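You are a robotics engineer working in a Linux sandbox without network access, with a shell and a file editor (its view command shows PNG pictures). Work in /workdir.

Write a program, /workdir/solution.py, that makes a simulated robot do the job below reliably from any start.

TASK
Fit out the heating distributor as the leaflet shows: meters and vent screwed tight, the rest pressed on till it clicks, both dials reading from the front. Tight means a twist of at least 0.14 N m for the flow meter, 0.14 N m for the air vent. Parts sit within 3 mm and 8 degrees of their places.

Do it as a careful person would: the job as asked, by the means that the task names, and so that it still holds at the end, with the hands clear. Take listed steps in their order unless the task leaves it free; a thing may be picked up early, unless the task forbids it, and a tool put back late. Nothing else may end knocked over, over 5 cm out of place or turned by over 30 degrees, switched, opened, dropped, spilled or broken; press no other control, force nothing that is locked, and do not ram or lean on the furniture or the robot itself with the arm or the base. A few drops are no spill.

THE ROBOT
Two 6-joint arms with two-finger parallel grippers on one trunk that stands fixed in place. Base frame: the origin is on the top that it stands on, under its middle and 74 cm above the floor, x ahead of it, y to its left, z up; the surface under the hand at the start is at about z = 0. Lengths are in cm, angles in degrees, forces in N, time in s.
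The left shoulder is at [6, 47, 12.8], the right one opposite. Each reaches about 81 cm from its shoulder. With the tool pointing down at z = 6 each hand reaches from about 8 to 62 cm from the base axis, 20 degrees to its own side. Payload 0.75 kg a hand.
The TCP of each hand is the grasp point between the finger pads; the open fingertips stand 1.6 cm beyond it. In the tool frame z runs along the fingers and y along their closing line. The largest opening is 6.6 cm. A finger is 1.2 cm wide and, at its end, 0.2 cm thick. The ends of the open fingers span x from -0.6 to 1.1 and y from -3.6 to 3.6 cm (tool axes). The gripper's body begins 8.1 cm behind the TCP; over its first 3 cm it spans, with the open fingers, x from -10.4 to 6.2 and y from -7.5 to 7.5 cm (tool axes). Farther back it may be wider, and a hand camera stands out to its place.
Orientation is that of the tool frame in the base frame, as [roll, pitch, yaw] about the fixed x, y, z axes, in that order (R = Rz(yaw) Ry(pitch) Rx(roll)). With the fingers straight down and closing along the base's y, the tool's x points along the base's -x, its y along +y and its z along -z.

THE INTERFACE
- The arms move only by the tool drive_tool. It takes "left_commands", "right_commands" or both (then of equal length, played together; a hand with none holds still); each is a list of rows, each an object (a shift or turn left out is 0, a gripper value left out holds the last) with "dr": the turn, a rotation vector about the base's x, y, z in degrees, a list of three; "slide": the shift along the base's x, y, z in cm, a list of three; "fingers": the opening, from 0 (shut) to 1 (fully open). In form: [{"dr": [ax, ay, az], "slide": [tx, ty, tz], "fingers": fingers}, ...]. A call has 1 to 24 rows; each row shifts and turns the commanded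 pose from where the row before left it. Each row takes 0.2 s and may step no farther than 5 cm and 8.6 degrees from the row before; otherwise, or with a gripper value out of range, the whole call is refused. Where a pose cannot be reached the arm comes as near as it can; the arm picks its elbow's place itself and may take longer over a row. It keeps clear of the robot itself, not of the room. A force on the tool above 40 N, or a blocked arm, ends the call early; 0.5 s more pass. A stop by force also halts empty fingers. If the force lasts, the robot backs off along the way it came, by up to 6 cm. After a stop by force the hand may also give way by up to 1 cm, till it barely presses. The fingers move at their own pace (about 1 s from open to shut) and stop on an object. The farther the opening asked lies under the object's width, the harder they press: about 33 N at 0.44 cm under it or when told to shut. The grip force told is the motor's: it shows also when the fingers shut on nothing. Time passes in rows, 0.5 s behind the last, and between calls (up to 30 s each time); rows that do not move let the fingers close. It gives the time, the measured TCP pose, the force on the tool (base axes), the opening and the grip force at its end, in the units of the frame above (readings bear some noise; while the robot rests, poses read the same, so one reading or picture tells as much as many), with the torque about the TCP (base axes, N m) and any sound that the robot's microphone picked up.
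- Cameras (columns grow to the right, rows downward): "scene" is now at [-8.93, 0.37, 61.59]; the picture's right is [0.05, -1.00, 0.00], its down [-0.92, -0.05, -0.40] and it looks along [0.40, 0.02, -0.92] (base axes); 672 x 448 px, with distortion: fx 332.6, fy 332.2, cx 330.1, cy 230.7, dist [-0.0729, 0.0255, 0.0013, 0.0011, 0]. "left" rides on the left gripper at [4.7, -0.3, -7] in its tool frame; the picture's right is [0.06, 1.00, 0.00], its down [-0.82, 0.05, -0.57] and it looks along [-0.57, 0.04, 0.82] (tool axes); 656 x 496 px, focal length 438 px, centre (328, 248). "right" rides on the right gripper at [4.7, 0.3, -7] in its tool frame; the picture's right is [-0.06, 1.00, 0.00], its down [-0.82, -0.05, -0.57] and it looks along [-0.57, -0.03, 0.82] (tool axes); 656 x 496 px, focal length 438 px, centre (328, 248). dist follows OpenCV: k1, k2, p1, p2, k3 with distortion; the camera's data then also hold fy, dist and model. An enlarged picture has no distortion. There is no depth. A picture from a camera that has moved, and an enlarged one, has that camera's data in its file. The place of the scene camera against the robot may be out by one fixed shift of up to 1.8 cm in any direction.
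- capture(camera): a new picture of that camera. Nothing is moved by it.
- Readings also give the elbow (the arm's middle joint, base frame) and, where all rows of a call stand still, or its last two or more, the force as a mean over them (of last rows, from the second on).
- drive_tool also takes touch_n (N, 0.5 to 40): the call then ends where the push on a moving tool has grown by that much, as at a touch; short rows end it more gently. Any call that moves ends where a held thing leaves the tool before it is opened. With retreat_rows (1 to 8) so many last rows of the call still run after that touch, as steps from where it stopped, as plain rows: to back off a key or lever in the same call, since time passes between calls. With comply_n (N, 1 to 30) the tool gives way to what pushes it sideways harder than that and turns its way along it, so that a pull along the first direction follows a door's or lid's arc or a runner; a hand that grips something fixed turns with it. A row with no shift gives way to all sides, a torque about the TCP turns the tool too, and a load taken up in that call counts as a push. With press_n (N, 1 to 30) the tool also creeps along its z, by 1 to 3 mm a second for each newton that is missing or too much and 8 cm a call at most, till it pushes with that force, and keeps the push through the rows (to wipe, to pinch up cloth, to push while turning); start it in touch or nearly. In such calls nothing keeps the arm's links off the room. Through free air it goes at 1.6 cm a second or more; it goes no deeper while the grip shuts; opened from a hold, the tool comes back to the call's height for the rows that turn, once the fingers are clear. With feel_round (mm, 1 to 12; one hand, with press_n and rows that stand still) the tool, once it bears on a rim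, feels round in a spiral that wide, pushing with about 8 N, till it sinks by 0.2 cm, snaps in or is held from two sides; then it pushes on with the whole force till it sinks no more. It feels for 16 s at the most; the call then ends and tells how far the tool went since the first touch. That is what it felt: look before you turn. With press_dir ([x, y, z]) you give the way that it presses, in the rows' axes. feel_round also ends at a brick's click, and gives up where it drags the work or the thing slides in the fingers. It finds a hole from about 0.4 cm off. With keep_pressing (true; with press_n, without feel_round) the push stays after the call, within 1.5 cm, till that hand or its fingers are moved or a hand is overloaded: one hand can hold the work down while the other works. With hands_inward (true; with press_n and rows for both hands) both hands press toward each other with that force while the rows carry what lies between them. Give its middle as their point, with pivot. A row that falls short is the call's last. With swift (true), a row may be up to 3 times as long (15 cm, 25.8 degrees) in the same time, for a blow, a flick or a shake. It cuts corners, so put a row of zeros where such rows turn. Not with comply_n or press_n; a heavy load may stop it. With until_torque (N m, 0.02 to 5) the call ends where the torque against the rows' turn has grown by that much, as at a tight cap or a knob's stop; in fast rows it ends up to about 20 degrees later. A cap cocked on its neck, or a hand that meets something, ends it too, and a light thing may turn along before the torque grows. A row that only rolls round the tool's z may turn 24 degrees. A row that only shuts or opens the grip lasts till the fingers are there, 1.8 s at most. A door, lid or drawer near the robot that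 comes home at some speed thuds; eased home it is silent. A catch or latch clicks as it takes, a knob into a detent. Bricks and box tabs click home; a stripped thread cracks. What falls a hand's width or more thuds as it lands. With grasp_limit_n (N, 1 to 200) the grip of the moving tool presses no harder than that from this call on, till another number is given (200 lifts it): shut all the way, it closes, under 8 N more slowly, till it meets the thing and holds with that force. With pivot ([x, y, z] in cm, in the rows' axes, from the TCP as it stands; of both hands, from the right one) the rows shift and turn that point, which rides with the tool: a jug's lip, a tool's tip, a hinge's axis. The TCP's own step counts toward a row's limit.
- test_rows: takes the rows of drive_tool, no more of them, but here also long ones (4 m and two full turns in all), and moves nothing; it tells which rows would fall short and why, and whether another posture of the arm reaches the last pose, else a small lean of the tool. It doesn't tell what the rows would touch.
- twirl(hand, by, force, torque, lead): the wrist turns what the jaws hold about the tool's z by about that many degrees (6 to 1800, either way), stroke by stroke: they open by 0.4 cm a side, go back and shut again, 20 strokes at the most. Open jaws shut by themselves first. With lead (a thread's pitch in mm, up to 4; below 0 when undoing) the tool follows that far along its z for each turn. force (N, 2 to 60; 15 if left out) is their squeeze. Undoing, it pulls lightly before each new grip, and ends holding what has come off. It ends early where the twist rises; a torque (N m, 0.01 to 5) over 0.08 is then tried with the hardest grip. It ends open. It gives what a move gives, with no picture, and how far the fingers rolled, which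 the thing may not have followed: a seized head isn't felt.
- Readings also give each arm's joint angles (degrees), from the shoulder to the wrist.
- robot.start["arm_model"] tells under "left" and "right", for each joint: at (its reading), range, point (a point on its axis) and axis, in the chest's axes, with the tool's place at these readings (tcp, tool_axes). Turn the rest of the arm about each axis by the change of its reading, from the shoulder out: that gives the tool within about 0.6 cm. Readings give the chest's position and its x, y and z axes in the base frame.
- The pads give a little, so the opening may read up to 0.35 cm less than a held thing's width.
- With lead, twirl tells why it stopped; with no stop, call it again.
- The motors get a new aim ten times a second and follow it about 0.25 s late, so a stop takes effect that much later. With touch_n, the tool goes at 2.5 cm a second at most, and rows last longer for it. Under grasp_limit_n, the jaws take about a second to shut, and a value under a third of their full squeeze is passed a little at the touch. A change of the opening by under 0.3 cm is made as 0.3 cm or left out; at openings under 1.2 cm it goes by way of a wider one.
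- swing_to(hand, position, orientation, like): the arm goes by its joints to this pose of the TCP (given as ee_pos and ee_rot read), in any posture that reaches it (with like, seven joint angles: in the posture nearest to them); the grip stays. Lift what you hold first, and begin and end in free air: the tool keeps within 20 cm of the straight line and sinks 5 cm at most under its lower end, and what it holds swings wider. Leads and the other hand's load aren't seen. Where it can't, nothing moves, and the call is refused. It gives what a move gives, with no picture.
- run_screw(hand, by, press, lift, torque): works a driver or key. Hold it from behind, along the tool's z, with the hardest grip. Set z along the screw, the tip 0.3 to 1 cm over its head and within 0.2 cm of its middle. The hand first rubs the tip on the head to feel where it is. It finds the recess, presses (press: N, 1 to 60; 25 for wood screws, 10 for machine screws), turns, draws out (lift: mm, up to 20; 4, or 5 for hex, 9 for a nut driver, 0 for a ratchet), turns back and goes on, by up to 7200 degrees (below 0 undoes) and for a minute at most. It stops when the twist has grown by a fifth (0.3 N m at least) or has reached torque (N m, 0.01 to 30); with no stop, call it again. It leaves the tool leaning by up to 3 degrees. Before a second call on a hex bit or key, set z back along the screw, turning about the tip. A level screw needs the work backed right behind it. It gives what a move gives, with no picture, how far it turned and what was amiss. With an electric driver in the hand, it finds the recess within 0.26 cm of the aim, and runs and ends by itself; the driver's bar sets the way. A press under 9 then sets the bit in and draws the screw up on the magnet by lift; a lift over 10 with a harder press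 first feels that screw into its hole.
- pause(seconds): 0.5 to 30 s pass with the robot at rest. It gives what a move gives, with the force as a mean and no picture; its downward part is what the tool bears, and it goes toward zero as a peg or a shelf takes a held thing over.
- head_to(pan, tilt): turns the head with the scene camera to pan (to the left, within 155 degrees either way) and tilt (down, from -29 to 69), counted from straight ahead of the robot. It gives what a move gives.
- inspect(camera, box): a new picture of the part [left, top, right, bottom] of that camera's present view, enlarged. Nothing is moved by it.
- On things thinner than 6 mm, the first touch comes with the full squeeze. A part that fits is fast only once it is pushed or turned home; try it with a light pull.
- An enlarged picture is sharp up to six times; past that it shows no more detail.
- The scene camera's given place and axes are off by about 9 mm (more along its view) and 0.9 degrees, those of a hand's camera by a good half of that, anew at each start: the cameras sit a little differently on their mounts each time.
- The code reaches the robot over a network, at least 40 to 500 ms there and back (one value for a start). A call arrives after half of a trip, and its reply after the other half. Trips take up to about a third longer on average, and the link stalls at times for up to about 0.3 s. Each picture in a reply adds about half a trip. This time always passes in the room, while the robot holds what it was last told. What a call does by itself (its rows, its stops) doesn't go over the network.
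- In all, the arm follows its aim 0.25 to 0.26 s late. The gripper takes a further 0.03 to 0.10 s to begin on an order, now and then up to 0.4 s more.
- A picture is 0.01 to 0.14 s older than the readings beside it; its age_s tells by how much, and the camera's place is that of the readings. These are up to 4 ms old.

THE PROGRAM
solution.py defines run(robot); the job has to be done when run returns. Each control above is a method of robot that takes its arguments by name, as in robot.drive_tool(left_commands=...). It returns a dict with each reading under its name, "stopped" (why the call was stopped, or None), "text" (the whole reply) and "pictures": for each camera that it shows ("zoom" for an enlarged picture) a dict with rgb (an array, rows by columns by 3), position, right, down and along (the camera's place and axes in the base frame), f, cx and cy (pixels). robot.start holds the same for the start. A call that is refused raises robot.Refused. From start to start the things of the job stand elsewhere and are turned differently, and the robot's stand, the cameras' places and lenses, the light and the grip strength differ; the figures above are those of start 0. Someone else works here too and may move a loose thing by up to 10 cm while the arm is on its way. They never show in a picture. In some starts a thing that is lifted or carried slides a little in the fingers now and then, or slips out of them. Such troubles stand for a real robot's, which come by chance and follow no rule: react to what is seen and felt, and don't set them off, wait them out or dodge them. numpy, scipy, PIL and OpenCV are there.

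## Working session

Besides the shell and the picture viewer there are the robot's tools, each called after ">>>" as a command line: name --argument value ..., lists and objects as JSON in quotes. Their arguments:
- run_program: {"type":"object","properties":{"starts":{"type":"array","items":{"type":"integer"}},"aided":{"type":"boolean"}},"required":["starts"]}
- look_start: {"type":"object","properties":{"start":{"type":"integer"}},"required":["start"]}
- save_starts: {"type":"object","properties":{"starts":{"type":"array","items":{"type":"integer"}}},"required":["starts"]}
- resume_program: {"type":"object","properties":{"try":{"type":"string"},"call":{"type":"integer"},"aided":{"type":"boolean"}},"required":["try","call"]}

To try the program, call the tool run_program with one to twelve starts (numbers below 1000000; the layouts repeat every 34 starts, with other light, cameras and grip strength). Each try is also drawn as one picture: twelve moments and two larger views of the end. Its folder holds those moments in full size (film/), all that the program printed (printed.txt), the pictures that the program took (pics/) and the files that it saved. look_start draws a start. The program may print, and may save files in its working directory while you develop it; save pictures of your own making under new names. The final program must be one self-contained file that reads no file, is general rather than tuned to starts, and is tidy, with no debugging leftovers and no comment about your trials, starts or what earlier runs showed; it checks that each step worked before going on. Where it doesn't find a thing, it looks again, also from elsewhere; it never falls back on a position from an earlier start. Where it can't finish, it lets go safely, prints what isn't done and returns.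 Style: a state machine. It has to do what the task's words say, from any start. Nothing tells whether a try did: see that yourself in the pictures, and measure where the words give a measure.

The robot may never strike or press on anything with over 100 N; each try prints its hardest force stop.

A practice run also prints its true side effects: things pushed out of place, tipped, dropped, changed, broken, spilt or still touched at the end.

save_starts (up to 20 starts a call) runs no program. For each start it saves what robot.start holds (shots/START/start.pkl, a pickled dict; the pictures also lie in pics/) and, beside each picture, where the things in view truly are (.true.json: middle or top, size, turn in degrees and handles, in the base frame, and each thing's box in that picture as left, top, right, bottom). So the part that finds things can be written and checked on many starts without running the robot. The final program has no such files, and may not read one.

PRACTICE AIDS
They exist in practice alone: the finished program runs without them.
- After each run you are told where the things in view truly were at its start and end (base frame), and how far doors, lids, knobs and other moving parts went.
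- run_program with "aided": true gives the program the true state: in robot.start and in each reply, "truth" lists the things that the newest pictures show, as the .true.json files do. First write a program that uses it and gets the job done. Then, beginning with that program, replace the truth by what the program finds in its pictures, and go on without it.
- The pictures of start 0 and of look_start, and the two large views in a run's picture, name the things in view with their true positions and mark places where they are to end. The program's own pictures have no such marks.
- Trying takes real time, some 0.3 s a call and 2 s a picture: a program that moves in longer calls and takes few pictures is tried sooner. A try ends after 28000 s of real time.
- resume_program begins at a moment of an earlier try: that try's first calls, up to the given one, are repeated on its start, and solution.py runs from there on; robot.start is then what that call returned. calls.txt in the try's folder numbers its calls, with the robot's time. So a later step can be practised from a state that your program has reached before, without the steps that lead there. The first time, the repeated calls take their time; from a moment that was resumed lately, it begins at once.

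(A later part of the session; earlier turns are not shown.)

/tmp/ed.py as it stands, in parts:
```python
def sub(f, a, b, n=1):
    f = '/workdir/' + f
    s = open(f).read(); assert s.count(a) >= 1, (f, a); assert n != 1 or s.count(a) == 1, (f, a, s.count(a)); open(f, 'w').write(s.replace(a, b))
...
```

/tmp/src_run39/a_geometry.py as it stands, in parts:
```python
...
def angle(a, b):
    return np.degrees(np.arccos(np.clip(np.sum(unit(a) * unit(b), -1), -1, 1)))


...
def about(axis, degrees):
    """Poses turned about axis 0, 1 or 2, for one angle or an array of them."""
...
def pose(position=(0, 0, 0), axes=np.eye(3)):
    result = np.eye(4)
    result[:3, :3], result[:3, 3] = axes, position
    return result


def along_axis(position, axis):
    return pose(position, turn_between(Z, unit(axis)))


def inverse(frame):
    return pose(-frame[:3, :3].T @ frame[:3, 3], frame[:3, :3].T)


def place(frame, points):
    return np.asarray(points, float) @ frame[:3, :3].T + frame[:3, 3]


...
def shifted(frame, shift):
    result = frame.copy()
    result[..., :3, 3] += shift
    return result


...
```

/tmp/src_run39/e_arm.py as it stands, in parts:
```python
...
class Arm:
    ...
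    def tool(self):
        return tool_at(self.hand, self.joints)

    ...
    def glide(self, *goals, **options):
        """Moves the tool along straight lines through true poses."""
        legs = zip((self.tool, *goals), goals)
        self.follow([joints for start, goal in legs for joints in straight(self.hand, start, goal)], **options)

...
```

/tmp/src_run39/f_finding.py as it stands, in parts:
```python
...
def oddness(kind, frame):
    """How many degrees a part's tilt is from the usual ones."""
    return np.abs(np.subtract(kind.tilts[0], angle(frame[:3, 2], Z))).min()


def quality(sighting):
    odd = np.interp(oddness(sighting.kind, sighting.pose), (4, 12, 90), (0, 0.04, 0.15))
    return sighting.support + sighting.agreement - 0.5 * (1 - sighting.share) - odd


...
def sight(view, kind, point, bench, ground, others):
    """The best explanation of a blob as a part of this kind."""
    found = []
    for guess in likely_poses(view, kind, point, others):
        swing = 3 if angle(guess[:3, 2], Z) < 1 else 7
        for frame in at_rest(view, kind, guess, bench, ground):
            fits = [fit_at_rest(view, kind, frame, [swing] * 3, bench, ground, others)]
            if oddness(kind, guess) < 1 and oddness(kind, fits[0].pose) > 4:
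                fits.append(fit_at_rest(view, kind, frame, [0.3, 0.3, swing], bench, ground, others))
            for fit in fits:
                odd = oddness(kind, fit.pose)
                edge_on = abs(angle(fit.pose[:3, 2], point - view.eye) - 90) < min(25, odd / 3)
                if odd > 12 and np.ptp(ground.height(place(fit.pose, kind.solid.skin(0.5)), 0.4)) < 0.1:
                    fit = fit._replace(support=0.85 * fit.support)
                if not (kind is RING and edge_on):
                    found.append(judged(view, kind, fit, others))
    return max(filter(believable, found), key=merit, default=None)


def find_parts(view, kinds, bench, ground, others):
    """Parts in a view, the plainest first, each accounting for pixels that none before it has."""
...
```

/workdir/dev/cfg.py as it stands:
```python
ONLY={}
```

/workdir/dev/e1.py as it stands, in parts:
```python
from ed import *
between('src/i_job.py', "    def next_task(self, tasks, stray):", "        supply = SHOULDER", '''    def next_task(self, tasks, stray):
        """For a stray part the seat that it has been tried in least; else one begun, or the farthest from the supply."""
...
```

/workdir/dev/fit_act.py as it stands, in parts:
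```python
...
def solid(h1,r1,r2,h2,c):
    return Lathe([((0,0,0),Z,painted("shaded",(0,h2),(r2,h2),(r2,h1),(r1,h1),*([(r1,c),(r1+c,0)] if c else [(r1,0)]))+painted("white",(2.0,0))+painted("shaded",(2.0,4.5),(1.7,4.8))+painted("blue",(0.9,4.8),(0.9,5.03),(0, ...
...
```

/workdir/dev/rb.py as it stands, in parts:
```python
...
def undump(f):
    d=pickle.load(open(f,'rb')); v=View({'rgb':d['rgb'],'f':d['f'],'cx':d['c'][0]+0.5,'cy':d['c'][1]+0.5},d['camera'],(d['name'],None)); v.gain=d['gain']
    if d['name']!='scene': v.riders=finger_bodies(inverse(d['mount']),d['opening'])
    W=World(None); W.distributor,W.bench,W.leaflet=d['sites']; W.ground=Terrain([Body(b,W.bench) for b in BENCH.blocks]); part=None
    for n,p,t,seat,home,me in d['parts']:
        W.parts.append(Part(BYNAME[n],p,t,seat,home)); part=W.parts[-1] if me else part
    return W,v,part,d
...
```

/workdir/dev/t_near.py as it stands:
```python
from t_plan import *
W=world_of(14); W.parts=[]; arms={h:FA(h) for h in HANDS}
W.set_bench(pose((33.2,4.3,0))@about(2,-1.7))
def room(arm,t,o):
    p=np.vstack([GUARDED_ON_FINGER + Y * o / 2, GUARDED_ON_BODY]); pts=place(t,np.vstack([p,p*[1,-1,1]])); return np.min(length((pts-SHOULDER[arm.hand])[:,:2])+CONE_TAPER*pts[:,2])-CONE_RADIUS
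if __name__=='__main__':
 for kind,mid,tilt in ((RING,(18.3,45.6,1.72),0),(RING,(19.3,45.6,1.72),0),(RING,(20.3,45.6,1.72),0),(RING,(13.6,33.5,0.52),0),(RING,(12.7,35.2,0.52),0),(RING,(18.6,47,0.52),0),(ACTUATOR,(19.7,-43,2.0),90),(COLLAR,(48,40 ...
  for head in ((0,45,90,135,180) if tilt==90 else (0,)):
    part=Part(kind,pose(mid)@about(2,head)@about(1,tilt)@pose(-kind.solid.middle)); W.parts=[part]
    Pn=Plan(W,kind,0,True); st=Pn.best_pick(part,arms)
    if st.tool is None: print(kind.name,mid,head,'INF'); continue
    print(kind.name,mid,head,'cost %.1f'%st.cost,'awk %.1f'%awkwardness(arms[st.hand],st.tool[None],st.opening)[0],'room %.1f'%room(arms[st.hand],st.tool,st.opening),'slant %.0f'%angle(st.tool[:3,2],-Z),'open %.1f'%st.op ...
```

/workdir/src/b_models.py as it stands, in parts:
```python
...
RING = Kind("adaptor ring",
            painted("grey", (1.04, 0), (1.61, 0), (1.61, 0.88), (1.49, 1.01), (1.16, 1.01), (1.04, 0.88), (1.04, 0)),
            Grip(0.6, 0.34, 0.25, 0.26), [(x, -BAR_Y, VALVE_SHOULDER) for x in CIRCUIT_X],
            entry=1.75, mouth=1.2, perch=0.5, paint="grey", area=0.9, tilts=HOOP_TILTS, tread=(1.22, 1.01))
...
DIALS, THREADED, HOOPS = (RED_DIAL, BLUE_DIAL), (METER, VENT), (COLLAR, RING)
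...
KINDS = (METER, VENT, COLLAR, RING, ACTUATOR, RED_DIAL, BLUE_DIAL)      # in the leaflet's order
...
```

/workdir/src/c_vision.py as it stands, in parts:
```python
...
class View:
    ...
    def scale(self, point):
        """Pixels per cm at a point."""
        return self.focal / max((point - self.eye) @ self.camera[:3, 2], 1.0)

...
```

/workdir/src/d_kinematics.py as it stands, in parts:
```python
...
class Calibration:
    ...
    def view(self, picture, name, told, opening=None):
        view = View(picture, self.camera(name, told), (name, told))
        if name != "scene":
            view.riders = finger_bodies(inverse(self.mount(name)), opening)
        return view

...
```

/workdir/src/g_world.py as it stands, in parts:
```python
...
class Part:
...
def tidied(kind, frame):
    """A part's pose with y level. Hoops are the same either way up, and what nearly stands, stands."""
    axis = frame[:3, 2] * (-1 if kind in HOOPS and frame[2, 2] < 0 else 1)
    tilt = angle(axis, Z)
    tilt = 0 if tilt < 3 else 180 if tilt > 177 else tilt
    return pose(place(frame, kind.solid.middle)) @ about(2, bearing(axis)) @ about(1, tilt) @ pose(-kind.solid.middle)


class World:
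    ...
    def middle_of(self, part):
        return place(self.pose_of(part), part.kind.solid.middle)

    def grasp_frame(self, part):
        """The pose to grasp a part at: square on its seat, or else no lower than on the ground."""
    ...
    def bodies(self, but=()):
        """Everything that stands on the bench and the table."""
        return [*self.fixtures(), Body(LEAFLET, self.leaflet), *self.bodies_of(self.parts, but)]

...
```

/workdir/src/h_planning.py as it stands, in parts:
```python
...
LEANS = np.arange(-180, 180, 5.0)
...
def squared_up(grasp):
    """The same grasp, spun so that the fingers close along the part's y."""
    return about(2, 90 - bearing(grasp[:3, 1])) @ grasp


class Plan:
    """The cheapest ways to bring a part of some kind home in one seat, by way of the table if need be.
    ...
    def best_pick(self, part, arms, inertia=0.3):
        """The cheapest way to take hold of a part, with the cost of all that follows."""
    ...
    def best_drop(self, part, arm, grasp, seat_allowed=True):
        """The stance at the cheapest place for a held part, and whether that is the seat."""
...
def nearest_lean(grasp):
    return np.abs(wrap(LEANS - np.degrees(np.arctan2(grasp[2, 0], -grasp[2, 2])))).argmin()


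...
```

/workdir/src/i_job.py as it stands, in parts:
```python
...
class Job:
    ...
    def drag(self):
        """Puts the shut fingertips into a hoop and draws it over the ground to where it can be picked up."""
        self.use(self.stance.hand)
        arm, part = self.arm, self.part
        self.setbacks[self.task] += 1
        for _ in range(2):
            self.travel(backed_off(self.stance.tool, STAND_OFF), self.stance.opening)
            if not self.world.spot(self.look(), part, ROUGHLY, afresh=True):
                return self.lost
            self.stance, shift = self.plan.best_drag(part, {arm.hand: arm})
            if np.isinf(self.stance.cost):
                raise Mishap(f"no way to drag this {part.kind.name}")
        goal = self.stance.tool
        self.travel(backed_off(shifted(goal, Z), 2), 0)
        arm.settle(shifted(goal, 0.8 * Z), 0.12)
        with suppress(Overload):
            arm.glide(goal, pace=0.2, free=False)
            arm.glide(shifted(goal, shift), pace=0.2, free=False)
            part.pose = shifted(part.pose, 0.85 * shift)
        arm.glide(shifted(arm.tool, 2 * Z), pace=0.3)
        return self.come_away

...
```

```bash
cd /workdir/dev; cat t_spot103.py | head -30; sed -n 55,66p hook.py
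```

```text
from rb import *
import sys
for f in sorted(glob.glob('/workdir/runs/028_start103/d*_spot.pkl')):
    W,v,p,d=undump(f)
    fr=W.pose_of(p)
    s=W.track(v,p,fr,ROUGHLY)
    print(f[-14:],'track sup %.2f agr %.2f shr %.2f'%(s.support,s.agreement,s.share),'tilt %.0f'%angle(s.pose[:3,2],Z),place(s.pose,p.kind.solid.middle).round(2))
    L=likely_poses(v,p.kind,W.middle_of(p),W.bodies([p]))
    print('  likely',[(round(angle(g[:3,2],Z)),round(bearing(g[:3,2])),len(at_rest(v,p.kind,g,W.bench,W.ground))) for g in L], 'true bearing',bearing(fr[:3,2]))
    fresh=sight(v,p.kind,W.middle_of(p),W.bench,W.ground,W.bodies([p]))
    print('  fresh',fresh and fresh[2:])
    fl=tidied(p.kind,along_axis(W.middle_of(p),unit(fr[:3,2]*[1,1,0]))@pose(-p.kind.solid.middle))
    s=W.track(v,p,fl,ROUGHLY)
    print('  level sup %.2f agr %.2f shr %.2f'%(s.support,s.agreement,s.share),'tilt %.0f'%angle(s.pose[:3,2],Z),place(s.pose,p.kind.solid.middle).round(2))
    if hasattr(Job, n): wrap_(Job, n, before=head(n))
LAST = [None]; TRK = []
def a_track(W, r, c, *a, **k): TRK.append(r); LAST[0] = max(TRK, key=lambda s: 2 * s.support + s.agreement)
wrap_(World, 'track', a_track)
def dump(view, tag, **more):
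    import pickle
    j = J[0]; W = j.world
    pickle.dump(dict(rgb=np.clip(view.rgb, 0, 255).astype(np.uint8), f=view.focal, c=view.centre, camera=view.camera, gain=view.gain, name=view.source[0], opening=j.arm.opening, tool=j.arm.tool, mount=j.calibration.mount(j.arm.hand), sites=(W.distributor, W.bench, W.leaflet), parts=[(p.kind.name, p.pose, p.trust, p.seat, p.home, p is j.part) for p in W.parts], **more), open('d%04d_%s.pkl' % (j.robot.n, tag), 'wb'))
def sq(s): return 'sup %.2f agr %.2f shr %.2f n%d' % (s.support, s.agreement, s.share, len(TRK)) if s else '-'
def a_spot(W, r, c, view, part, *a, **k):
    if part is J[0].part:
        f = W.pose_of(part); log('   spot #%d' % J[0].robot.n, r, sq(LAST[0]), 'moved', W.middle_of(part) - c[0], '%.0f' % angle(f[:3, 2], c[1]), 'tilt %.0f' % angle(f[:3, 2], Z), *(['seat', part.pose[:3, 3] - part.kind.seats[part.seat]] if part.seat is not None else []), rel_truth(part.kind, W.middle_of(part))); snap(view, 'spot %s' % r); r or dump(view, 'spot')
```

```bash
cd /workdir/dev; cat rb.py; cat > t_edge.py <<'E'
from rb import *
import re
src=open('/workdir/src/f_finding.py').read().replace("if not (kind is RING and edge_on):","if True:")
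exec(compile(src,'f','exec'),globals())
for f in sys.argv[1:]:
    W,v,p,d=undump(f)
    if p is not None and 'spot' in f:
        fresh=sight(v,p.kind,W.middle_of(p),W.bench,W.ground,W.bodies([p]))
        print('  fresh',fresh and (np.round(fresh[2:],2),angle(fresh.pose[:3,2],Z),place(fresh.pose,RING.solid.middle)))
    others=W.bodies([q for q in W.parts if q.seat is None])
    for s in find_parts(v,KINDS,W.bench,W.ground,others):
        if s.kind is RING: print(f[-22:],s.kind.name,np.round(s[2:],2),'q %.2f'%quality(s),'tilt %.0f'%angle(s.pose[:3,2],Z),'view %.0f'%angle(s.pose[:3,2],s.pose[:3,3]-v.eye),place(s.pose,RING.solid.middle))
E
python3 t_edge.py ../runs/041_start51/d0170_spot.pkl ../runs/041_start51/d018*.pkl
```

```text
from lib import *
import re
from PIL import Image
BYNAME={k.name:k for k in KINDS}
def undump(f):
    d=pickle.load(open(f,'rb')); v=View({'rgb':d['rgb'],'f':d['f'],'cx':d['c'][0]+0.5,'cy':d['c'][1]+0.5},d['camera'],(d['name'],None)); v.gain=d['gain']
    if d['name']!='scene': v.riders=finger_bodies(inverse(d['mount']),d['opening'])
    W=World(None); W.distributor,W.bench,W.leaflet=d['sites']; W.ground=Terrain([Body(b,W.bench) for b in BENCH.blocks]); part=None
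    for n,p,t,seat,home,me in d['parts']:
        W.parts.append(Part(BYNAME[n],p,t,seat,home)); part=W.parts[-1] if me else part
    return W,v,part,d
def rebuild(run,s,n,opening=5.1):
    """view of call n, with the world of the nearest dump"""
    D='/workdir/runs/%03d_start%d/'%(run,s); f=min(glob.glob(D+'d*.pkl'),key=lambda f:abs(int(f.split('/')[-1][1:5])-n)); W=undump(f)[0]
    txt=open(D+'log.txt').read(); state=np.array(txt[txt.rindex('END #'):].split('[')[1].split(']')[0].split(),float)
    cal=Calibration(pickle.load(open('/workdir/shots/%d/start.pkl'%s,'rb'))); cal.state=state
    calls=[int(l.split()[0]) for l in open(D+'calls.txt') if l.split()[-1] in('capture','inspect')]; pics=sorted([p for p in glob.glob(D+'pics/*.png') if '/000_' not in p],key=lambda p:int(p.split('/')[-1].split('_')[0])); assert len(calls)==len(pics),(len(calls),len(pics))
    pf=pics[calls.index(n)]; hand=pf.split('_')[-1][:-4]; j=json.load(open(pf[:-3]+'json')); j['rgb']=np.array(Image.open(pf).convert('RGB'))
    v=cal.view(j,hand,joints_for(hand,camera_pose(j)@inverse(cal.nominal[hand])),opening); balance(v,W.bench,W.bodies()); return W,v
  fresh (array([0.63, 0.84, 1.  , 2.19]), np.float64(90.32858756135971), array([22.18, 44.35,  2.63]))
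start51/d0170_spot.pkl adaptor ring [0.63 0.84 1.   2.19] q 1.31 tilt 90 view 106 [22.18 44.35  2.63]
art51/d0188_survey.pkl adaptor ring [0.57 0.96 1.   1.73] q 1.45 tilt 44 view 90 [57.94 63.82  1.58]
```

```bash
cd /workdir/dev; cat > t_edge2.py <<'E'
from rb import *
src=open('/workdir/src/f_finding.py').read().replace("if not (kind is RING and edge_on):","if True:")
exec(compile(src,'f','exec'),globals())
fs=sorted(glob.glob('../runs/03[0-9]*/d*.pkl'))[int(sys.argv[1])::6]; n=0; t=time.time()
for f in fs:
    W,v,p,d=undump(f)
    if d['name']=='scene': continue
    if time.time()-t>100: break
    n+=1
    for s in find_parts(v,[RING],W.bench,W.ground,W.bodies()):
        odd=oddness(RING,s.pose); va=angle(s.pose[:3,2],s.pose[:3,3]-v.eye)
        if abs(va-90)<min(25,odd/3): print(f[8:],np.round(s[2:],2),'q %.2f'%quality(s),'tilt %.0f'%angle(s.pose[:3,2],Z),'view %.0f scale %.0f'%(va,v.scale(s.pose[:3,3])),place(s.pose,RING.solid.middle))
print(n,len(fs))
E
export OMP_NUM_THREADS=1; python3 t_edge2.py 0 > /tmp/e0 & python3 t_edge2.py 3; wait; cat /tmp/e0
```

```text
031_start146/d0449_hold.pkl [0.58 0.92 0.92 1.86] q 1.36 tilt 46 view 83 scale 21 [48.45 29.96  1.53]
218 228
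030_start117/d0108_hold.pkl [0.66 0.94 1.   2.34] q 1.52 tilt 42 view 86 scale 27 [48.29 22.77  1.25]
031_start147/d0177_hold.pkl [0.68 1.   0.66 1.6 ] q 1.42 tilt 45 view 90 scale 26 [47.52 35.55  1.56]
216 229
```

```bash
cd /workdir/dev; python3 - <<'E'
from ed import *
sub('src/f_finding.py','''                if not (kind is RING and edge_on):
''','''                # Edge on, a ring that leans or is far away looks like any grey patch.
                if not (kind is RING and edge_on and (odd < 80 or view.source[0] == "scene")):
''')
E
cat t_drag.py | head -30; cat ../src/h_planning.py
```

```text
from t_near import *
for kind,mid in ((RING,(20.3,45.4,1.72)),(RING,(18.3,45.6,1.72)),(RING,(15.3,33.4,0.52)),(RING,(31,35,1.72)),(RING,(12.7,35.2,0.52)),(COLLAR,(18.3,45.4,1.85)),(RING,(19.0,45.5,1.72)),(RING,(45,45.4,1.72)),(RING,(16.1,36.5,0.52))):
    part=Part(kind,pose(mid)@pose(-kind.solid.middle)); W.parts=[part]
    Pn=Plan(W,kind,0,True); t0=time.time(); st,sh=Pn.best_drag(part,arms)
    if st.tool is None: print(kind.name,mid,'INF'); continue
    print(kind.name,mid,'%.1fs'%(time.time()-t0),'pick %.1f'%Pn.best_pick(part,arms).cost,'cost %.1f'%st.cost,sh,'room %.1f'%room(arms[st.hand],st.tool,0.3),'slant %.0f'%angle(st.tool[:3,2],-Z),'open %.1f'%st.opening,'hover',joints_for(st.hand,backed_off(st.tool,7)).round())
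    part.pose=shifted(part.pose,sh); print('   then %.1f'%Pn.best_pick(part,arms).cost)
# ------------------------------------------------------------------ planning
# A grasp is the tool's pose in the part's frame. It leans from the part's axis about the line
# that the fingers close along; spun about that axis, it is the same grasp.

LEANS = np.arange(-180, 180, 5.0)
STAND_OFF = 7.0
FINGER_POINTS = np.vstack([lattice(FINGER_CORNERS, (12, 2, 4)),
                           lattice(box((1.2, 2.75), (0.4, 4.2), (-8.1, -4.1)).corners, (2, 4, 3))])
# How wide a gap the fingers leave round a part, how far they then keep from other things, and what that costs.
FINGER_ROOM = ((0.55, 0.4, 0), (0.45, 0.2, 0.5), (0.35, 0, 1.5), (0.2, 0, 3))
SET_DOWN_COST, REGRASP_COST, SPARE_COST, DRAG_COST, PUT_AWAY_COST = 2.0, 1.2, 2.5, 6.0, 25.0
# Where parts are set down on their way: within both hands' reach and clear of the post, or off to one side.
SPOT_AREAS = ((20, 0), (15, 0), (19, 8), (19, -8), (13, 9), (13, -9), (24, 22), (24, -22), (31, 35), (31, -35))
DRAGS = 4.5 * about(2, np.arange(0, 360, 30))[:, :3, 0]

Stance = namedtuple("Stance", "cost hand tool opening")
NO_STANCE = Stance(np.inf, None, None, None)


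@functools.cache
def body_points(stretch=0.0):
    """Points round the room that the hand's body passes through as it comes in over this stretch."""
    blocks = [block.corners - np.outer([1, 0] * 4, Z * stretch) for block in HAND_BLOCKS]
    return np.vstack([lattice(corners, 2 + (np.ptp(corners, axis=0) / 2.2).astype(int)) for corners in blocks])


def finger_points(opening):
    points = FINGER_POINTS + Y * opening / 2
    return np.vstack([points, points * [1, -1, 1]])


def backed_off(tool, distance):
    return tool @ pose(-Z * distance)


@functools.cache
def grasps_of(kind, spare=()):
    """The grasps at each lean, for the usual grip or a spare one."""
    height, depth, offset, floor = *(spare or kind.grip[:2]), *kind.grip[2:]
    grasps = pose(Z * height) @ about(1, LEANS) @ POINTING_DOWN @ pose((-offset, 0, depth - FINGERTIP))
    lowest = place_all(grasps, FINGER_CORNERS[:2])[..., 2].min(1)
    grasps[:, 2, 3] += np.maximum(floor - lowest, 0) * (np.abs(LEANS) <= 65)
    return grasps


def on_top(kind, frame, tool):
    """The tool's pose, turned like this one, with its fingertips on top of a part."""
    tip = (0.35 - 0.35 * np.clip(tool[2, 0] / 0.15, -1, 1), 0, FINGERTIP)
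    return shifted(tool, place(frame, kind.tread[1] * Z) - place(tool, tip))


def hooks_of(kind):
    """Poses of the shut hand with one corner of its tip in a hoop's hole: no deeper, or it would wedge there."""
    return np.array([on_top(kind, pose(-0.35 * Z), about(1, lean) @ POINTING_DOWN) for lean in (-40, -30, 30, 40)])


def strain(hand, tools):
    """What it costs the arm to take up these poses. Stretched out, it can't move finely or push."""
    joints = joints_for(hand, tools)
    margins = joint_margins(joints)
    cost = 2 * np.sum(ramp(margins, 14, 0) ** 2, -1) + np.abs(joints[..., 3]) / 250 + np.abs(joints[..., 5]) / 600
    cost += 4 * ramp(joints[..., 2], 74, 31) ** 2
    return np.where(margins.min(-1) > 3, cost, np.inf)


def awkwardness(arm, tools, opening):
    """What it costs to come in to these poses: not near the arm's base, nor stretched out, which spoils the view."""
    joints = joints_for(arm.hand, np.array([backed_off(tools, STAND_OFF), tools])) - arm.offsets
    points = np.vstack([GUARDED_ON_FINGER + Y * opening / 2, GUARDED_ON_BODY])
    points = place_all(tool_at(arm.hand, joints), np.vstack([points, points * [1, -1, 1]]))
    room = np.min(length((points - SHOULDER[arm.hand])[..., :2]) + CONE_TAPER * points[..., 2], (0, -1)) - CONE_RADIUS
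    cost = 12 * ramp(room, 1.9, -0.1) ** 2 + 3 * ramp(joints[0, ..., 2], 52, 32) + 2 * ramp(joints[0, ..., 4], 113, 124)
    return np.where(room > -0.4, cost, np.inf)


def crowding(terrain, radius, tools):
    """What the things round the hand cost at these poses, and how far it may open there round this radius."""
    cost, opening = np.full(len(tools), np.inf), np.zeros(len(tools))
    left = np.flatnonzero(terrain.headroom(place_all(tools, finger_points(2 * radius + 0.3))) > 0.05)
    body = place_all(tools[left], body_points(STAND_OFF))
    clear = terrain.headroom(body, 0.8) > 0.5
    left, snug = left[clear], 1.5 * ramp(terrain.headroom(body[clear], 1.6), 1.6, 0.4)
    for gap, margin, price in FINGER_ROOM:
        clear = terrain.headroom(place_all(tools[left], finger_points(2 * (radius + gap))), margin) > 0.05
        cost[left[clear]], opening[left[clear]] = price + snug[clear], 2 * (radius + gap)
        left, snug = left[~clear], snug[~clear]
    sight_line = line((4.7, 0, -7 - STAND_OFF), (0, 0, 0), 0.7)
    return cost + 1.5 * (terrain.headroom(place_all(tools, sight_line)) < 0), opening


def rated(hand, radius, frame, grasps, terrain, step=10):
    """Costs, tool poses and openings for grasps (rows) spun round a part's axis (columns)."""
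    tools = frame @ about(2, np.arange(0, 360, step)) @ grasps[:, None]
    slant, cant = angle(tools[..., :3, 2], -Z), np.degrees(np.abs(np.arcsin(np.clip(tools[..., 2, 1], -1, 1))))
    cost, opening = np.where((slant < 76) & (cant < 41), (slant / 40) ** 2 + (cant / 15) ** 2, np.inf), 0 * slant
    live = np.isfinite(cost)
    cost[live] += (strain(hand, tools[live]) + strain(hand, shifted(tools[live], 1.5 * Z))) / 2
    live = np.isfinite(cost)
    if live.any():
        extra, opening[live] = crowding(terrain, radius, tools[live])
        cost[live] += extra
    return cost, tools, opening


def longest_stroke(hand, cost, tools):
    """The indices of the longest clockwise run of spins that the arm can turn through."""
    joints, count = joints_for(hand, tools), len(tools)
    usable = np.isfinite(cost) & (cost < cost.min() + 2)
    best, run = [], []
    for index in np.arange(2 * count, 0, -1) % count:
        if not usable[index] or (run and np.abs(joints[index] - joints[run[-1]]).max() > 35):
            run = []
        if usable[index]:
            run.append(index)
            best = max(best, run[:], key=len)
    return best[:count]


def driving_costs(hand, kind, seat, terrain):
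    """What it costs with each grasp to screw or press a part home."""
    costs = np.full(len(LEANS), np.inf)
    near = np.flatnonzero(np.abs(LEANS) <= (50 if kind in DIALS else 35))
    for index, cost, tools in zip(near, *rated(hand, kind.radius, seat, grasps_of(kind)[near], terrain)[:2]):
        if kind in TURNED:
            stroke = longest_stroke(hand, cost, tools)
            if len(stroke) > (2 if kind in DIALS else 3):
                costs[index] = cost[stroke].mean() + 25 / len(stroke) + (LEANS[index] / 10) ** 2
        else:
            costs[index] = cost.min() + (LEANS[index] / 12) ** 2
    return costs


def flat_spots(terrain, ground, reach):
    """One place in each area where the ground is flat and bare that far round."""
    ring = np.vstack([about(2, np.arange(0, 360, 10))[:, :3, 0] * radius for radius in line(0, reach, 0.5)])
    for area in SPOT_AREAS:
        points = np.pad(area + grid(*[np.arange(-4.5, 5, 0.75)] * 2).reshape(-1, 2), ((0, 0), (0, 1)))
        points[:, 2] = ground.height(points)
        around = points[:, None] + ring
        flat = (np.abs(terrain.height(around) - points[:, 2:]).max(1) < 0.1) & (points[:, 2] < BOARD_TOP + 0.1)
        if flat.any():
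            clutter = np.mean(terrain.height(points[:, None] + 2 * ring * [1, 1, 0]) > BOARD_TOP + 0.1, 1)
            yield points[flat][np.argmin((length(points[:, :2] - area) + 25 * clutter)[flat])]


def resting_poses(kind, terrain, ground, lying):
    """Poses to set a part down in on its way, each with the risk that it doesn't stay so."""
    skin, risk = kind.solid.skin(0.5), 2.0 if kind in THREADED else 0.5 if kind in DIALS else 0.0
    found = [(pose(point), risk) for point in flat_spots(terrain, ground, kind.radius + 1.2)]
    for point in flat_spots(terrain, ground, kind.solid.size + 0.8) if lying else ():
        for heading in range(0, 360, 30):
            frame = pose(point) @ about(2, heading) @ about(1, 90) @ pose(-Z * kind.grip.height)
            found.append((shifted(frame, Z * (point[2] - place(frame, skin)[:, 2].min())), 1.0))
    return found


def squared_up(grasp):
    """The same grasp, spun so that the fingers close along the part's y."""
    return about(2, 90 - bearing(grasp[:3, 1])) @ grasp


class Plan:
    """The cheapest ways to bring a part of some kind home in one seat, by way of the table if need be.

    Unless it has to `fetch` the part, that rests in the seat already. One that is put `aside` goes only to the table.
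    """

    def __init__(self, world, kind, index, fetch, aside=False):
        self.world, self.kind, self.index, self.aside = world, kind, index, aside
        terrain = self.terrain()
        driving = np.array([driving_costs(hand, kind, self.seat, terrain) for hand in HANDS])
        driving -= np.clip(driving.min() - 6, 0, 50)        # what can't be avoided mustn't outweigh what can
        self.driving, self.regrasp = dict(zip(HANDS, driving)), REGRASP_COST + driving.min()
        self.finishing = {hand: np.minimum(self.driving[hand] + (np.inf if kind in TURNED else 0), self.regrasp)
                          for hand in HANDS}
        self.spots, self.onward = [], {(): self.driving}
        self.spares = kind.spares if fetch else ()
        if fetch:
            self.add_spots(terrain, any(part.pose[2, 2] < 0.5 for part in world.loose(kind)))

    @property
    def seat(self):
        return self.world.seat(self.kind, self.index)

    def terrain(self, part=None):
        return self.world.terrain([part, self.world.seated(self.kind, self.index)])

    def costs_at(self, frame, terrain, spare=(), step=30):
        """What it costs each hand, at each lean, to hold a part at this pose."""
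        return np.array([rated(hand, self.kind.radius, frame, grasps_of(self.kind, spare), terrain, step)[0].min(1)
                         for hand in HANDS])

    def direct(self, terrain, spare=()):
        return self.costs_at(self.seat, terrain, spare, 20) + [self.finishing[hand] for hand in HANDS]

    def add_spots(self, terrain, lying):
        """Works out what it costs to go on from each place where a part could be set down."""
        poses = resting_poses(self.kind, terrain, self.world.ground, lying)
        costs = np.reshape([self.costs_at(frame, terrain) for frame, _ in poses], (-1, len(HANDS), len(LEANS)))
        direct = onward = self.direct(terrain)
        for _ in range(3):
            values = np.add((costs + onward).min((1, 2)), [risk for _, risk in poses]) + SET_DOWN_COST
            by_table = (costs + values[:, None, None]).min(0, initial=np.inf)
            onward = np.minimum(direct, by_table)
        onward = by_table if self.aside else onward
        self.onward[()] = dict(zip(HANDS, np.minimum(onward, PUT_AWAY_COST)))
        self.spots = [(frame, value) for (frame, _), value in zip(poses, values) if np.isfinite(value)]

    def onward_with(self, spare):
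        """What it costs each hand, at each lean, to go on with a part that it holds."""
        if spare not in self.onward:
            terrain = self.terrain()
            ways = [self.direct(terrain, spare),
                    *(self.costs_at(frame, terrain, spare) + value for frame, value in self.spots)]
            self.onward[spare] = dict(zip(HANDS, np.minimum(np.min(ways, 0), PUT_AWAY_COST) + SPARE_COST))
        return self.onward[spare]

    def reluctance(self, arm, tools, inertia=0.3):
        """A cost for a change of posture, and for poses like those that have gone wrong or been blocked."""
        cost = inertia * ramp(np.abs(joints_for(arm.hand, backed_off(tools, STAND_OFF)) - arm.joints).max(-1), 5, 40)
        for tool in self.world.shunned:
            near = length(tools[..., :3, 3] - tool[:3, 3]) < 2.5
            cost += near * ramp(angle(tools[..., :3, 0], tool[:3, 0]), 40, 10)
        for tool in self.world.barred:
            cost[np.abs((tools - tool) * [5, 5, 5, 1]).max((-1, -2)) < 1] = np.inf
        return cost

    def blindness(self, tools):
        """A cost for poses from which the hand's camera sees little of the distributor."""
        ahead = np.sum((tools[..., :3, 3] - self.world.distributor[:3, 3]) * tools[..., :3, 0] * [1, 1, 0], -1)
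        return 1.5 * ramp(ahead, -3, -11)

    def best_pick(self, part, arms, inertia=0.3):
        """The cheapest way to take hold of a part, with the cost of all that follows."""
        terrain, frame, best = self.world.terrain([part]), self.world.grasp_frame(part), NO_STANCE
        for spare in [(), *self.spares]:
            for hand, arm in arms.items():
                cost, tools, opening = rated(hand, self.kind.radius, frame, grasps_of(self.kind, spare), terrain)
                if cost.min() + SPARE_COST * bool(spare) < best.cost:
                    cost += self.onward_with(spare)[hand][:, None] + self.reluctance(arm, tools, inertia)
                    if part.seat is None:
                        cost += awkwardness(arm, tools, opening.max())
                    index = np.unravel_index(cost.argmin(), cost.shape)
                    best = Stance(cost[index], hand, tools[index], opening[index]) if cost[index] < best.cost else best
            if best.cost < 9:
                break
        return best

    def best_drag(self, part, arms):
        """A stance for shut fingertips in the hole of a flat hoop, and a shift that takes the hoop into the open."""
        terrain, frame, kind = self.world.terrain([part]), self.world.grasp_frame(part), self.kind
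        choices, is_flat_hoop = [(NO_STANCE, None)], kind in HOOPS and part.seat is None and frame[2, 2] > 0.96
        for shift, arm in itertools.product(DRAGS if is_flat_hoop else (), arms.values()):
            trail, goal = frame[:3, 3] + line(shift / 4, shift, 0.4), shifted(frame, shift)
            heights = np.r_[terrain.height(trail, kind.radius), terrain.height(trail[-1], -kind.radius)]
            if np.abs(heights - frame[2, 3]).max() < 0.35:
                cost, tools, opening = rated(arm.hand, 0, frame, hooks_of(kind), terrain, 20)
                cost += awkwardness(arm, tools, 1) + self.reluctance(arm, tools)
                cost += rated(arm.hand, 0, goal, hooks_of(kind), terrain, 20)[0]
                cost += awkwardness(arm, shifted(tools, shift), 2 * kind.radius + 2)
                if np.isfinite(cost).any():
                    onward = (self.costs_at(goal, terrain) + [self.onward[()][hand] for hand in HANDS]).min()
                    best = np.unravel_index(cost.argmin(), cost.shape)
                    stance = Stance(DRAG_COST + cost[best] / 2 + onward, arm.hand, tools[best], opening[best])
                    choices.append((stance, shift))
        return min(choices, key=lambda choice: choice[0].cost)

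    def best_drop(self, part, arm, grasp, seat_allowed=True):
        """The stance at the cheapest place for a held part, and whether that is the seat."""
        terrain, choices = self.terrain(part), []
        targets = [(self.seat, self.finishing[arm.hand][nearest_lean(grasp)], True)] if seat_allowed else []
        tips = place(grasp, finger_points(2 * self.kind.radius))
        for frame, value in self.spots:
            if terrain.headroom(place(frame, self.kind.solid.skin(0.5)), 0.8) > -0.1:
                short = np.clip(0.15 - terrain.headroom(place(frame, tips)), 0, 0.6)
                targets.append((shifted(frame, short * Z), value + 3 * short, False))
        for frame, value, is_seat in targets:
            (cost,), (tools,), (opening,) = rated(arm.hand, self.kind.radius, frame, grasp[None], terrain)
            cost += value + self.reluctance(arm, tools) + is_seat * self.blindness(tools)
            best = cost.argmin()
            choices.append((Stance(cost[best], arm.hand, tools[best], opening[best]), is_seat))
        return min(choices, key=lambda choice: choice[0].cost, default=(NO_STANCE, False))

    def any_drop(self, part, arm, grasp):
        """A stance to let a held part go just over bare ground, however it then comes to lie."""
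        terrain, reach = self.terrain(part), self.kind.solid.size + 1
        held = place(inverse(grasp), self.kind.solid.skin(0.5))
        middle, points = held.mean(0), np.vstack([held, finger_points(arm.opening + 1)])
        spins, leans = np.arange(0, 360, 20.0), np.arange(-40, 41, 10.0)
        turns = (about(2, spins) @ about(1, leans)[:, None] @ POINTING_DOWN @ pose(-middle)).reshape(-1, 4, 4)
        tools = np.array([pose(point) @ turns for point in flat_spots(terrain, self.world.ground, reach)])
        tools[..., 2, 3] += 0.1 - terrain.headroom(place_all(tools, points))
        tilts = angle((tools @ inverse(grasp))[..., :3, 2], Z)
        cost = strain(arm.hand, tools) + np.abs(tilts[..., None] - self.kind.tilts[0]).min(-1) / 10
        cost += tools[..., 2, 3] + 20 * (terrain.headroom(place_all(tools, body_points()), 0.8) < 0.5)
        best = np.unravel_index(cost.argmin(), cost.shape)
        return Stance(cost[best], arm.hand, tools[best], 2 * self.kind.radius + 1)

    def best_stroke(self, part):
        """The hand, the grasp, the clockwise run of spins and the opening to turn a seated part with."""
        hand = min(HANDS, key=lambda hand: self.driving[hand].min())
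        grasp = grasps_of(self.kind)[self.driving[hand].argmin()]
        (cost,), (tools,), (opening,) = rated(hand, self.kind.radius, self.seat, grasp[None], self.terrain(part))
        run = longest_stroke(hand, cost, tools)
        return hand, grasp, 10.0 * (run[0] - np.arange(len(run))), opening[run].min()


def nearest_lean(grasp):
    return np.abs(wrap(LEANS - np.degrees(np.arctan2(grasp[2, 0], -grasp[2, 2])))).argmin()


def way(hand, joints, goal, points, terrain):
    """A path of joint angles to a tool pose that keeps these points of the hand clear, as low as may be."""
    start, choices = tool_at(hand, joints), []
    for height, detour in itertools.product((0, 5, 8, 11, 14, 17, 20, 24, 28), (False, True)):
        up, over = (shifted(tool, Z * max(0, height - place(tool, points)[:, 2].min())) for tool in (start, goal))
        stops = [joints_toward(hand, up), joints_toward(hand, over)]
        if detour:
            middle = (stops[0] + stops[1]) / 2
            bent = joints_for(hand, pose((*SHOULDER[hand][:2], height + 4)) @ pose(36 * X) @ POINTING_DOWN)
            stops.insert(1, np.r_[middle[0], bent[1:5], middle[5]])
        trail = np.vstack([line(a, b, 2.5) for a, b in zip(stops, stops[1:])])
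        room = terrain.headroom(place_all(tool_at(hand, trail), points), 1.4).min()
        choices.append((room, [*straight(hand, start, up), *stops[1:], *straight(hand, over, goal)]))
        if room > 1.5:
            break
    return max(choices, key=lambda choice: choice[0])[1]


def looking_at(hand, point, distance, spin=0, lean=0):
    """A tool pose from which the hand's camera sees a point, leaning outward."""
    facing = pose(point) @ about(2, bearing(np.subtract(point, SHOULDER[hand])) + spin) @ about(1, -lean)
    return within_reach(hand, facing @ POINTING_DOWN @ pose((0.3 * distance - 4.7, 0, 7 - 0.95 * distance)))
```

```bash
cd /workdir/dev; python3 - <<'E'
from ed import *
sub('src/i_job.py','''            arm.glide(shifted(goal, shift), pace=0.2, free=False)
            part.pose''','''            arm.glide(shifted(goal, shift), pace=0.2, free=False)
            arm.glide(shifted(goal, 0.85 * shift + 0.1 * Z), pace=0.2, free=False)      # off the hole's wall
            part.pose''')
E
cat > t_edge3.py <<'E'
from t_near import *
for mid,b in (((22.18,44.35,2.8),-20),((30,30,2.8),40),((20,10,2.8),90)):
  for kind in HOOPS:
    part=Part(kind,tidied(kind,along_axis(np.array(mid),about(2,b)[:3,0])@pose(-kind.solid.middle))); W.parts=[part]
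    Pn=Plan(W,kind,0,True); st=Pn.best_pick(part,arms)
    if st.tool is None: print('INF'); continue
    g=squared_up(inverse(W.grasp_frame(part))@st.tool); d,seat=Pn.best_drop(part,arms[st.hand],g)
    print(kind.name,mid,'cost %.1f slant %.0f lean %.0f'%(st.cost,angle(st.tool[:3,2],-Z),LEANS[nearest_lean(g)]),'drop %.1f'%d.cost,seat,d.tool is not None and (angle(d.tool[:3,2],-Z),angle((d.tool@inverse(g))[:3,2],Z)))
E
python3 t_edge3.py | tail -6; cd ..; cat dev/only_ring.py; ./mk.sh dev/hook.py dev/only_ring.py
```

```text
lock collar (22.18, 44.35, 2.8) cost 8.2 slant 0 lean 90 drop 10.0 False (np.float64(0.0), np.float64(90.0))
adaptor ring (22.18, 44.35, 2.8) cost 7.8 slant 5 lean 95 drop 9.7 False (np.float64(4.999999999999992), np.float64(90.0))
lock collar (30, 30, 2.8) cost 5.2 slant 40 lean -50 drop 3.9 True (np.float64(50.00000000000001), np.float64(0.0))
adaptor ring (30, 30, 2.8) cost 4.9 slant 45 lean 45 drop 3.2 True (np.float64(44.999999999999986), np.float64(0.0))
lock collar (20, 10, 2.8) cost 5.3 slant 35 lean 55 drop 4.2 True (np.float64(54.999999999999986), np.float64(0.0))
adaptor ring (20, 10, 2.8) cost 5.0 slant 35 lean 55 drop 3.9 True (np.float64(54.999999999999986), np.float64(0.0))


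_init = Job.__init__
def init_(self, robot):
    _init(self, robot)
    for k in KINDS:
        for i in range(len(k.seats)):
            if k is not RING: self.setbacks[k, i] = 99
Job.__init__ = init_
```

>>> run_program --starts '[51,255]' --aided true

```text
start 51: the program ran to its end; ended at 213 s after 180 calls; force stops 0; side effects: none; picture: runs/042_start51/film.png
truly, at the start (base frame, cm): heating distributor middle [31.5, 5.6, 5.5], turned -90.0 degrees; flow meter middle [42.0, 43.5, 4.8], turned -90.0 degrees; flow meter middle [42.0, 37.9, 4.8], turned -90.0 degrees; flow meter middle [42.0, 32.3, 4.8], turned -90.0 degrees; flow meter middle [42.0, 26.7, 4.8], turned -90.0 degrees; air vent middle [42.0, -32.2, 5.2], turned -90.0 degrees; lock collar middle [37.0, 28.7, 1.9], turned 22.0 degrees; lock collar middle [31.6, 28.7, 1.9], turned 7.0 degrees; lock collar middle [48.0, 40.7, 1.5], turned -74.0 degrees; lock collar middle [26.5, 27.5, 1.9], turned 21.0 degrees; adaptor ring middle [37.2, 40.7, 1.8], turned -61.0 degrees; adaptor ring middle [29.2, 35.5, 1.8], turned 42.0 degrees; adaptor ring middle [13.6, 33.5, 0.6], turned 38.0 degrees; adaptor ring middle [18.3, 45.6, 1.8], turned -135.0 degrees; actuator head middle [45.7, 3.1, 3.2], turned -84.0 degrees; actuator head middle [58.2, -23.0, 2.0], turned 175.0 degrees
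truly, at the end (base frame, cm): heating distributor middle [31.5, 5.6, 5.5], turned -90.0 degrees; flow meter middle [42.0, 43.5, 4.8], turned -90.0 degrees; flow meter middle [42.0, 37.9, 4.8], turned -90.0 degrees; flow meter middle [42.0, 32.3, 4.8], turned -90.0 degrees; flow meter middle [42.0, 26.7, 4.8], turned -90.0 degrees; air vent middle [42.0, -32.2, 5.2], turned -90.0 degrees; lock collar middle [37.0, 28.7, 1.9], turned 22.0 degrees; lock collar middle [31.6, 28.7, 1.9], turned 7.0 degrees; lock collar middle [48.0, 40.7, 1.5], turned -74.0 degrees; lock collar middle [26.5, 27.5, 1.9], turned 21.0 degrees; adaptor ring middle [27.9, 1.8, 8.6], turned -113.0 degrees; adaptor ring middle [27.9, -3.7, 8.6], turned 23.0 degrees; adaptor ring middle [27.9, 7.3, 8.6], turned -19.0 degrees; adaptor ring middle [27.9, 12.8, 8.6], turned -83.0 degrees; actuator head middle [45.3, 3.0, 3.2], turned -178.0 degrees; actuator head middle [58.2, -23.0, 2.0], turned 175.0 degrees
pick: the adaptor ring isn't where it was
pick: the adaptor ring isn't where it was
Not done: flow meter 1, flow meter 2, flow meter 3, flow meter 4, air vent 1, lock collar 1, lock collar 2, lock collar 3, lock collar 4, actuator head 1, actuator head 2, actuator head 3, actuator head 4, red dial 1, blue dial 1

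start 255: the program ran to its end; ended at 198 s after 175 calls; force stops 0; side effects: none; picture: runs/042_start255/film.png
truly, at the start (base frame, cm): heating distributor middle [31.5, 5.6, 5.5], turned -90.0 degrees; flow meter middle [42.0, 43.5, 4.8], turned -90.0 degrees; flow meter middle [42.0, 37.9, 4.8], turned -90.0 degrees; flow meter middle [42.0, 32.3, 4.8], turned -90.0 degrees; flow meter middle [42.0, 26.7, 4.8], turned -90.0 degrees; air vent middle [42.0, -32.2, 5.2], turned -90.0 degrees; lock collar middle [37.0, 28.7, 1.9], turned 22.0 degrees; lock collar middle [31.6, 28.7, 1.9], turned 7.0 degrees; lock collar middle [48.0, 40.7, 1.5], turned -74.0 degrees; lock collar middle [26.5, 27.5, 1.9], turned 21.0 degrees; adaptor ring middle [37.2, 40.7, 1.8], turned -61.0 degrees; adaptor ring middle [29.2, 35.5, 1.8], turned 42.0 degrees; adaptor ring middle [13.6, 33.5, 0.6], turned 38.0 degrees; adaptor ring middle [18.3, 45.6, 1.8], turned -135.0 degrees; actuator head middle [45.7, 3.1, 3.2], turned -84.0 degrees; actuator head middle [58.2, -23.0, 2.0], turned 175.0 degrees
truly, at the end (base frame, cm): heating distributor middle [31.5, 5.6, 5.5], turned -90.0 degrees; flow meter middle [42.0, 43.5, 4.8], turned -90.0 degrees; flow meter middle [42.0, 37.9, 4.8], turned -90.0 degrees; flow meter middle [42.0, 32.3, 4.8], turned -90.0 degrees; flow meter middle [42.0, 26.7, 4.8], turned -90.0 degrees; air vent middle [42.0, -32.2, 5.2], turned -90.0 degrees; lock collar middle [37.0, 28.7, 1.9], turned 22.0 degrees; lock collar middle [31.6, 28.7, 1.9], turned 7.0 degrees; lock collar middle [48.0, 40.7, 1.5], turned -74.0 degrees; lock collar middle [26.5, 27.5, 1.9], turned 21.0 degrees; adaptor ring middle [27.9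, 1.8, 8.6], turned -112.0 degrees; adaptor ring middle [27.9, -3.7, 8.6], turned 24.0 degrees; adaptor ring middle [27.9, 7.3, 8.6], turned -42.0 degrees; adaptor ring middle [27.9, 12.8, 8.6], turned -126.0 degrees; actuator head middle [46.1, 3.1, 3.2], turned 11.0 degrees; actuator head middle [58.2, -23.0, 2.0], turned 175.0 degrees
Not done: flow meter 1, flow meter 2, flow meter 3, flow meter 4, air vent 1, lock collar 1, lock collar 2, lock collar 3, lock collar 4, actuator head 1, actuator head 2, actuator head 3, actuator head 4, red dial 1, blue dial 1
```

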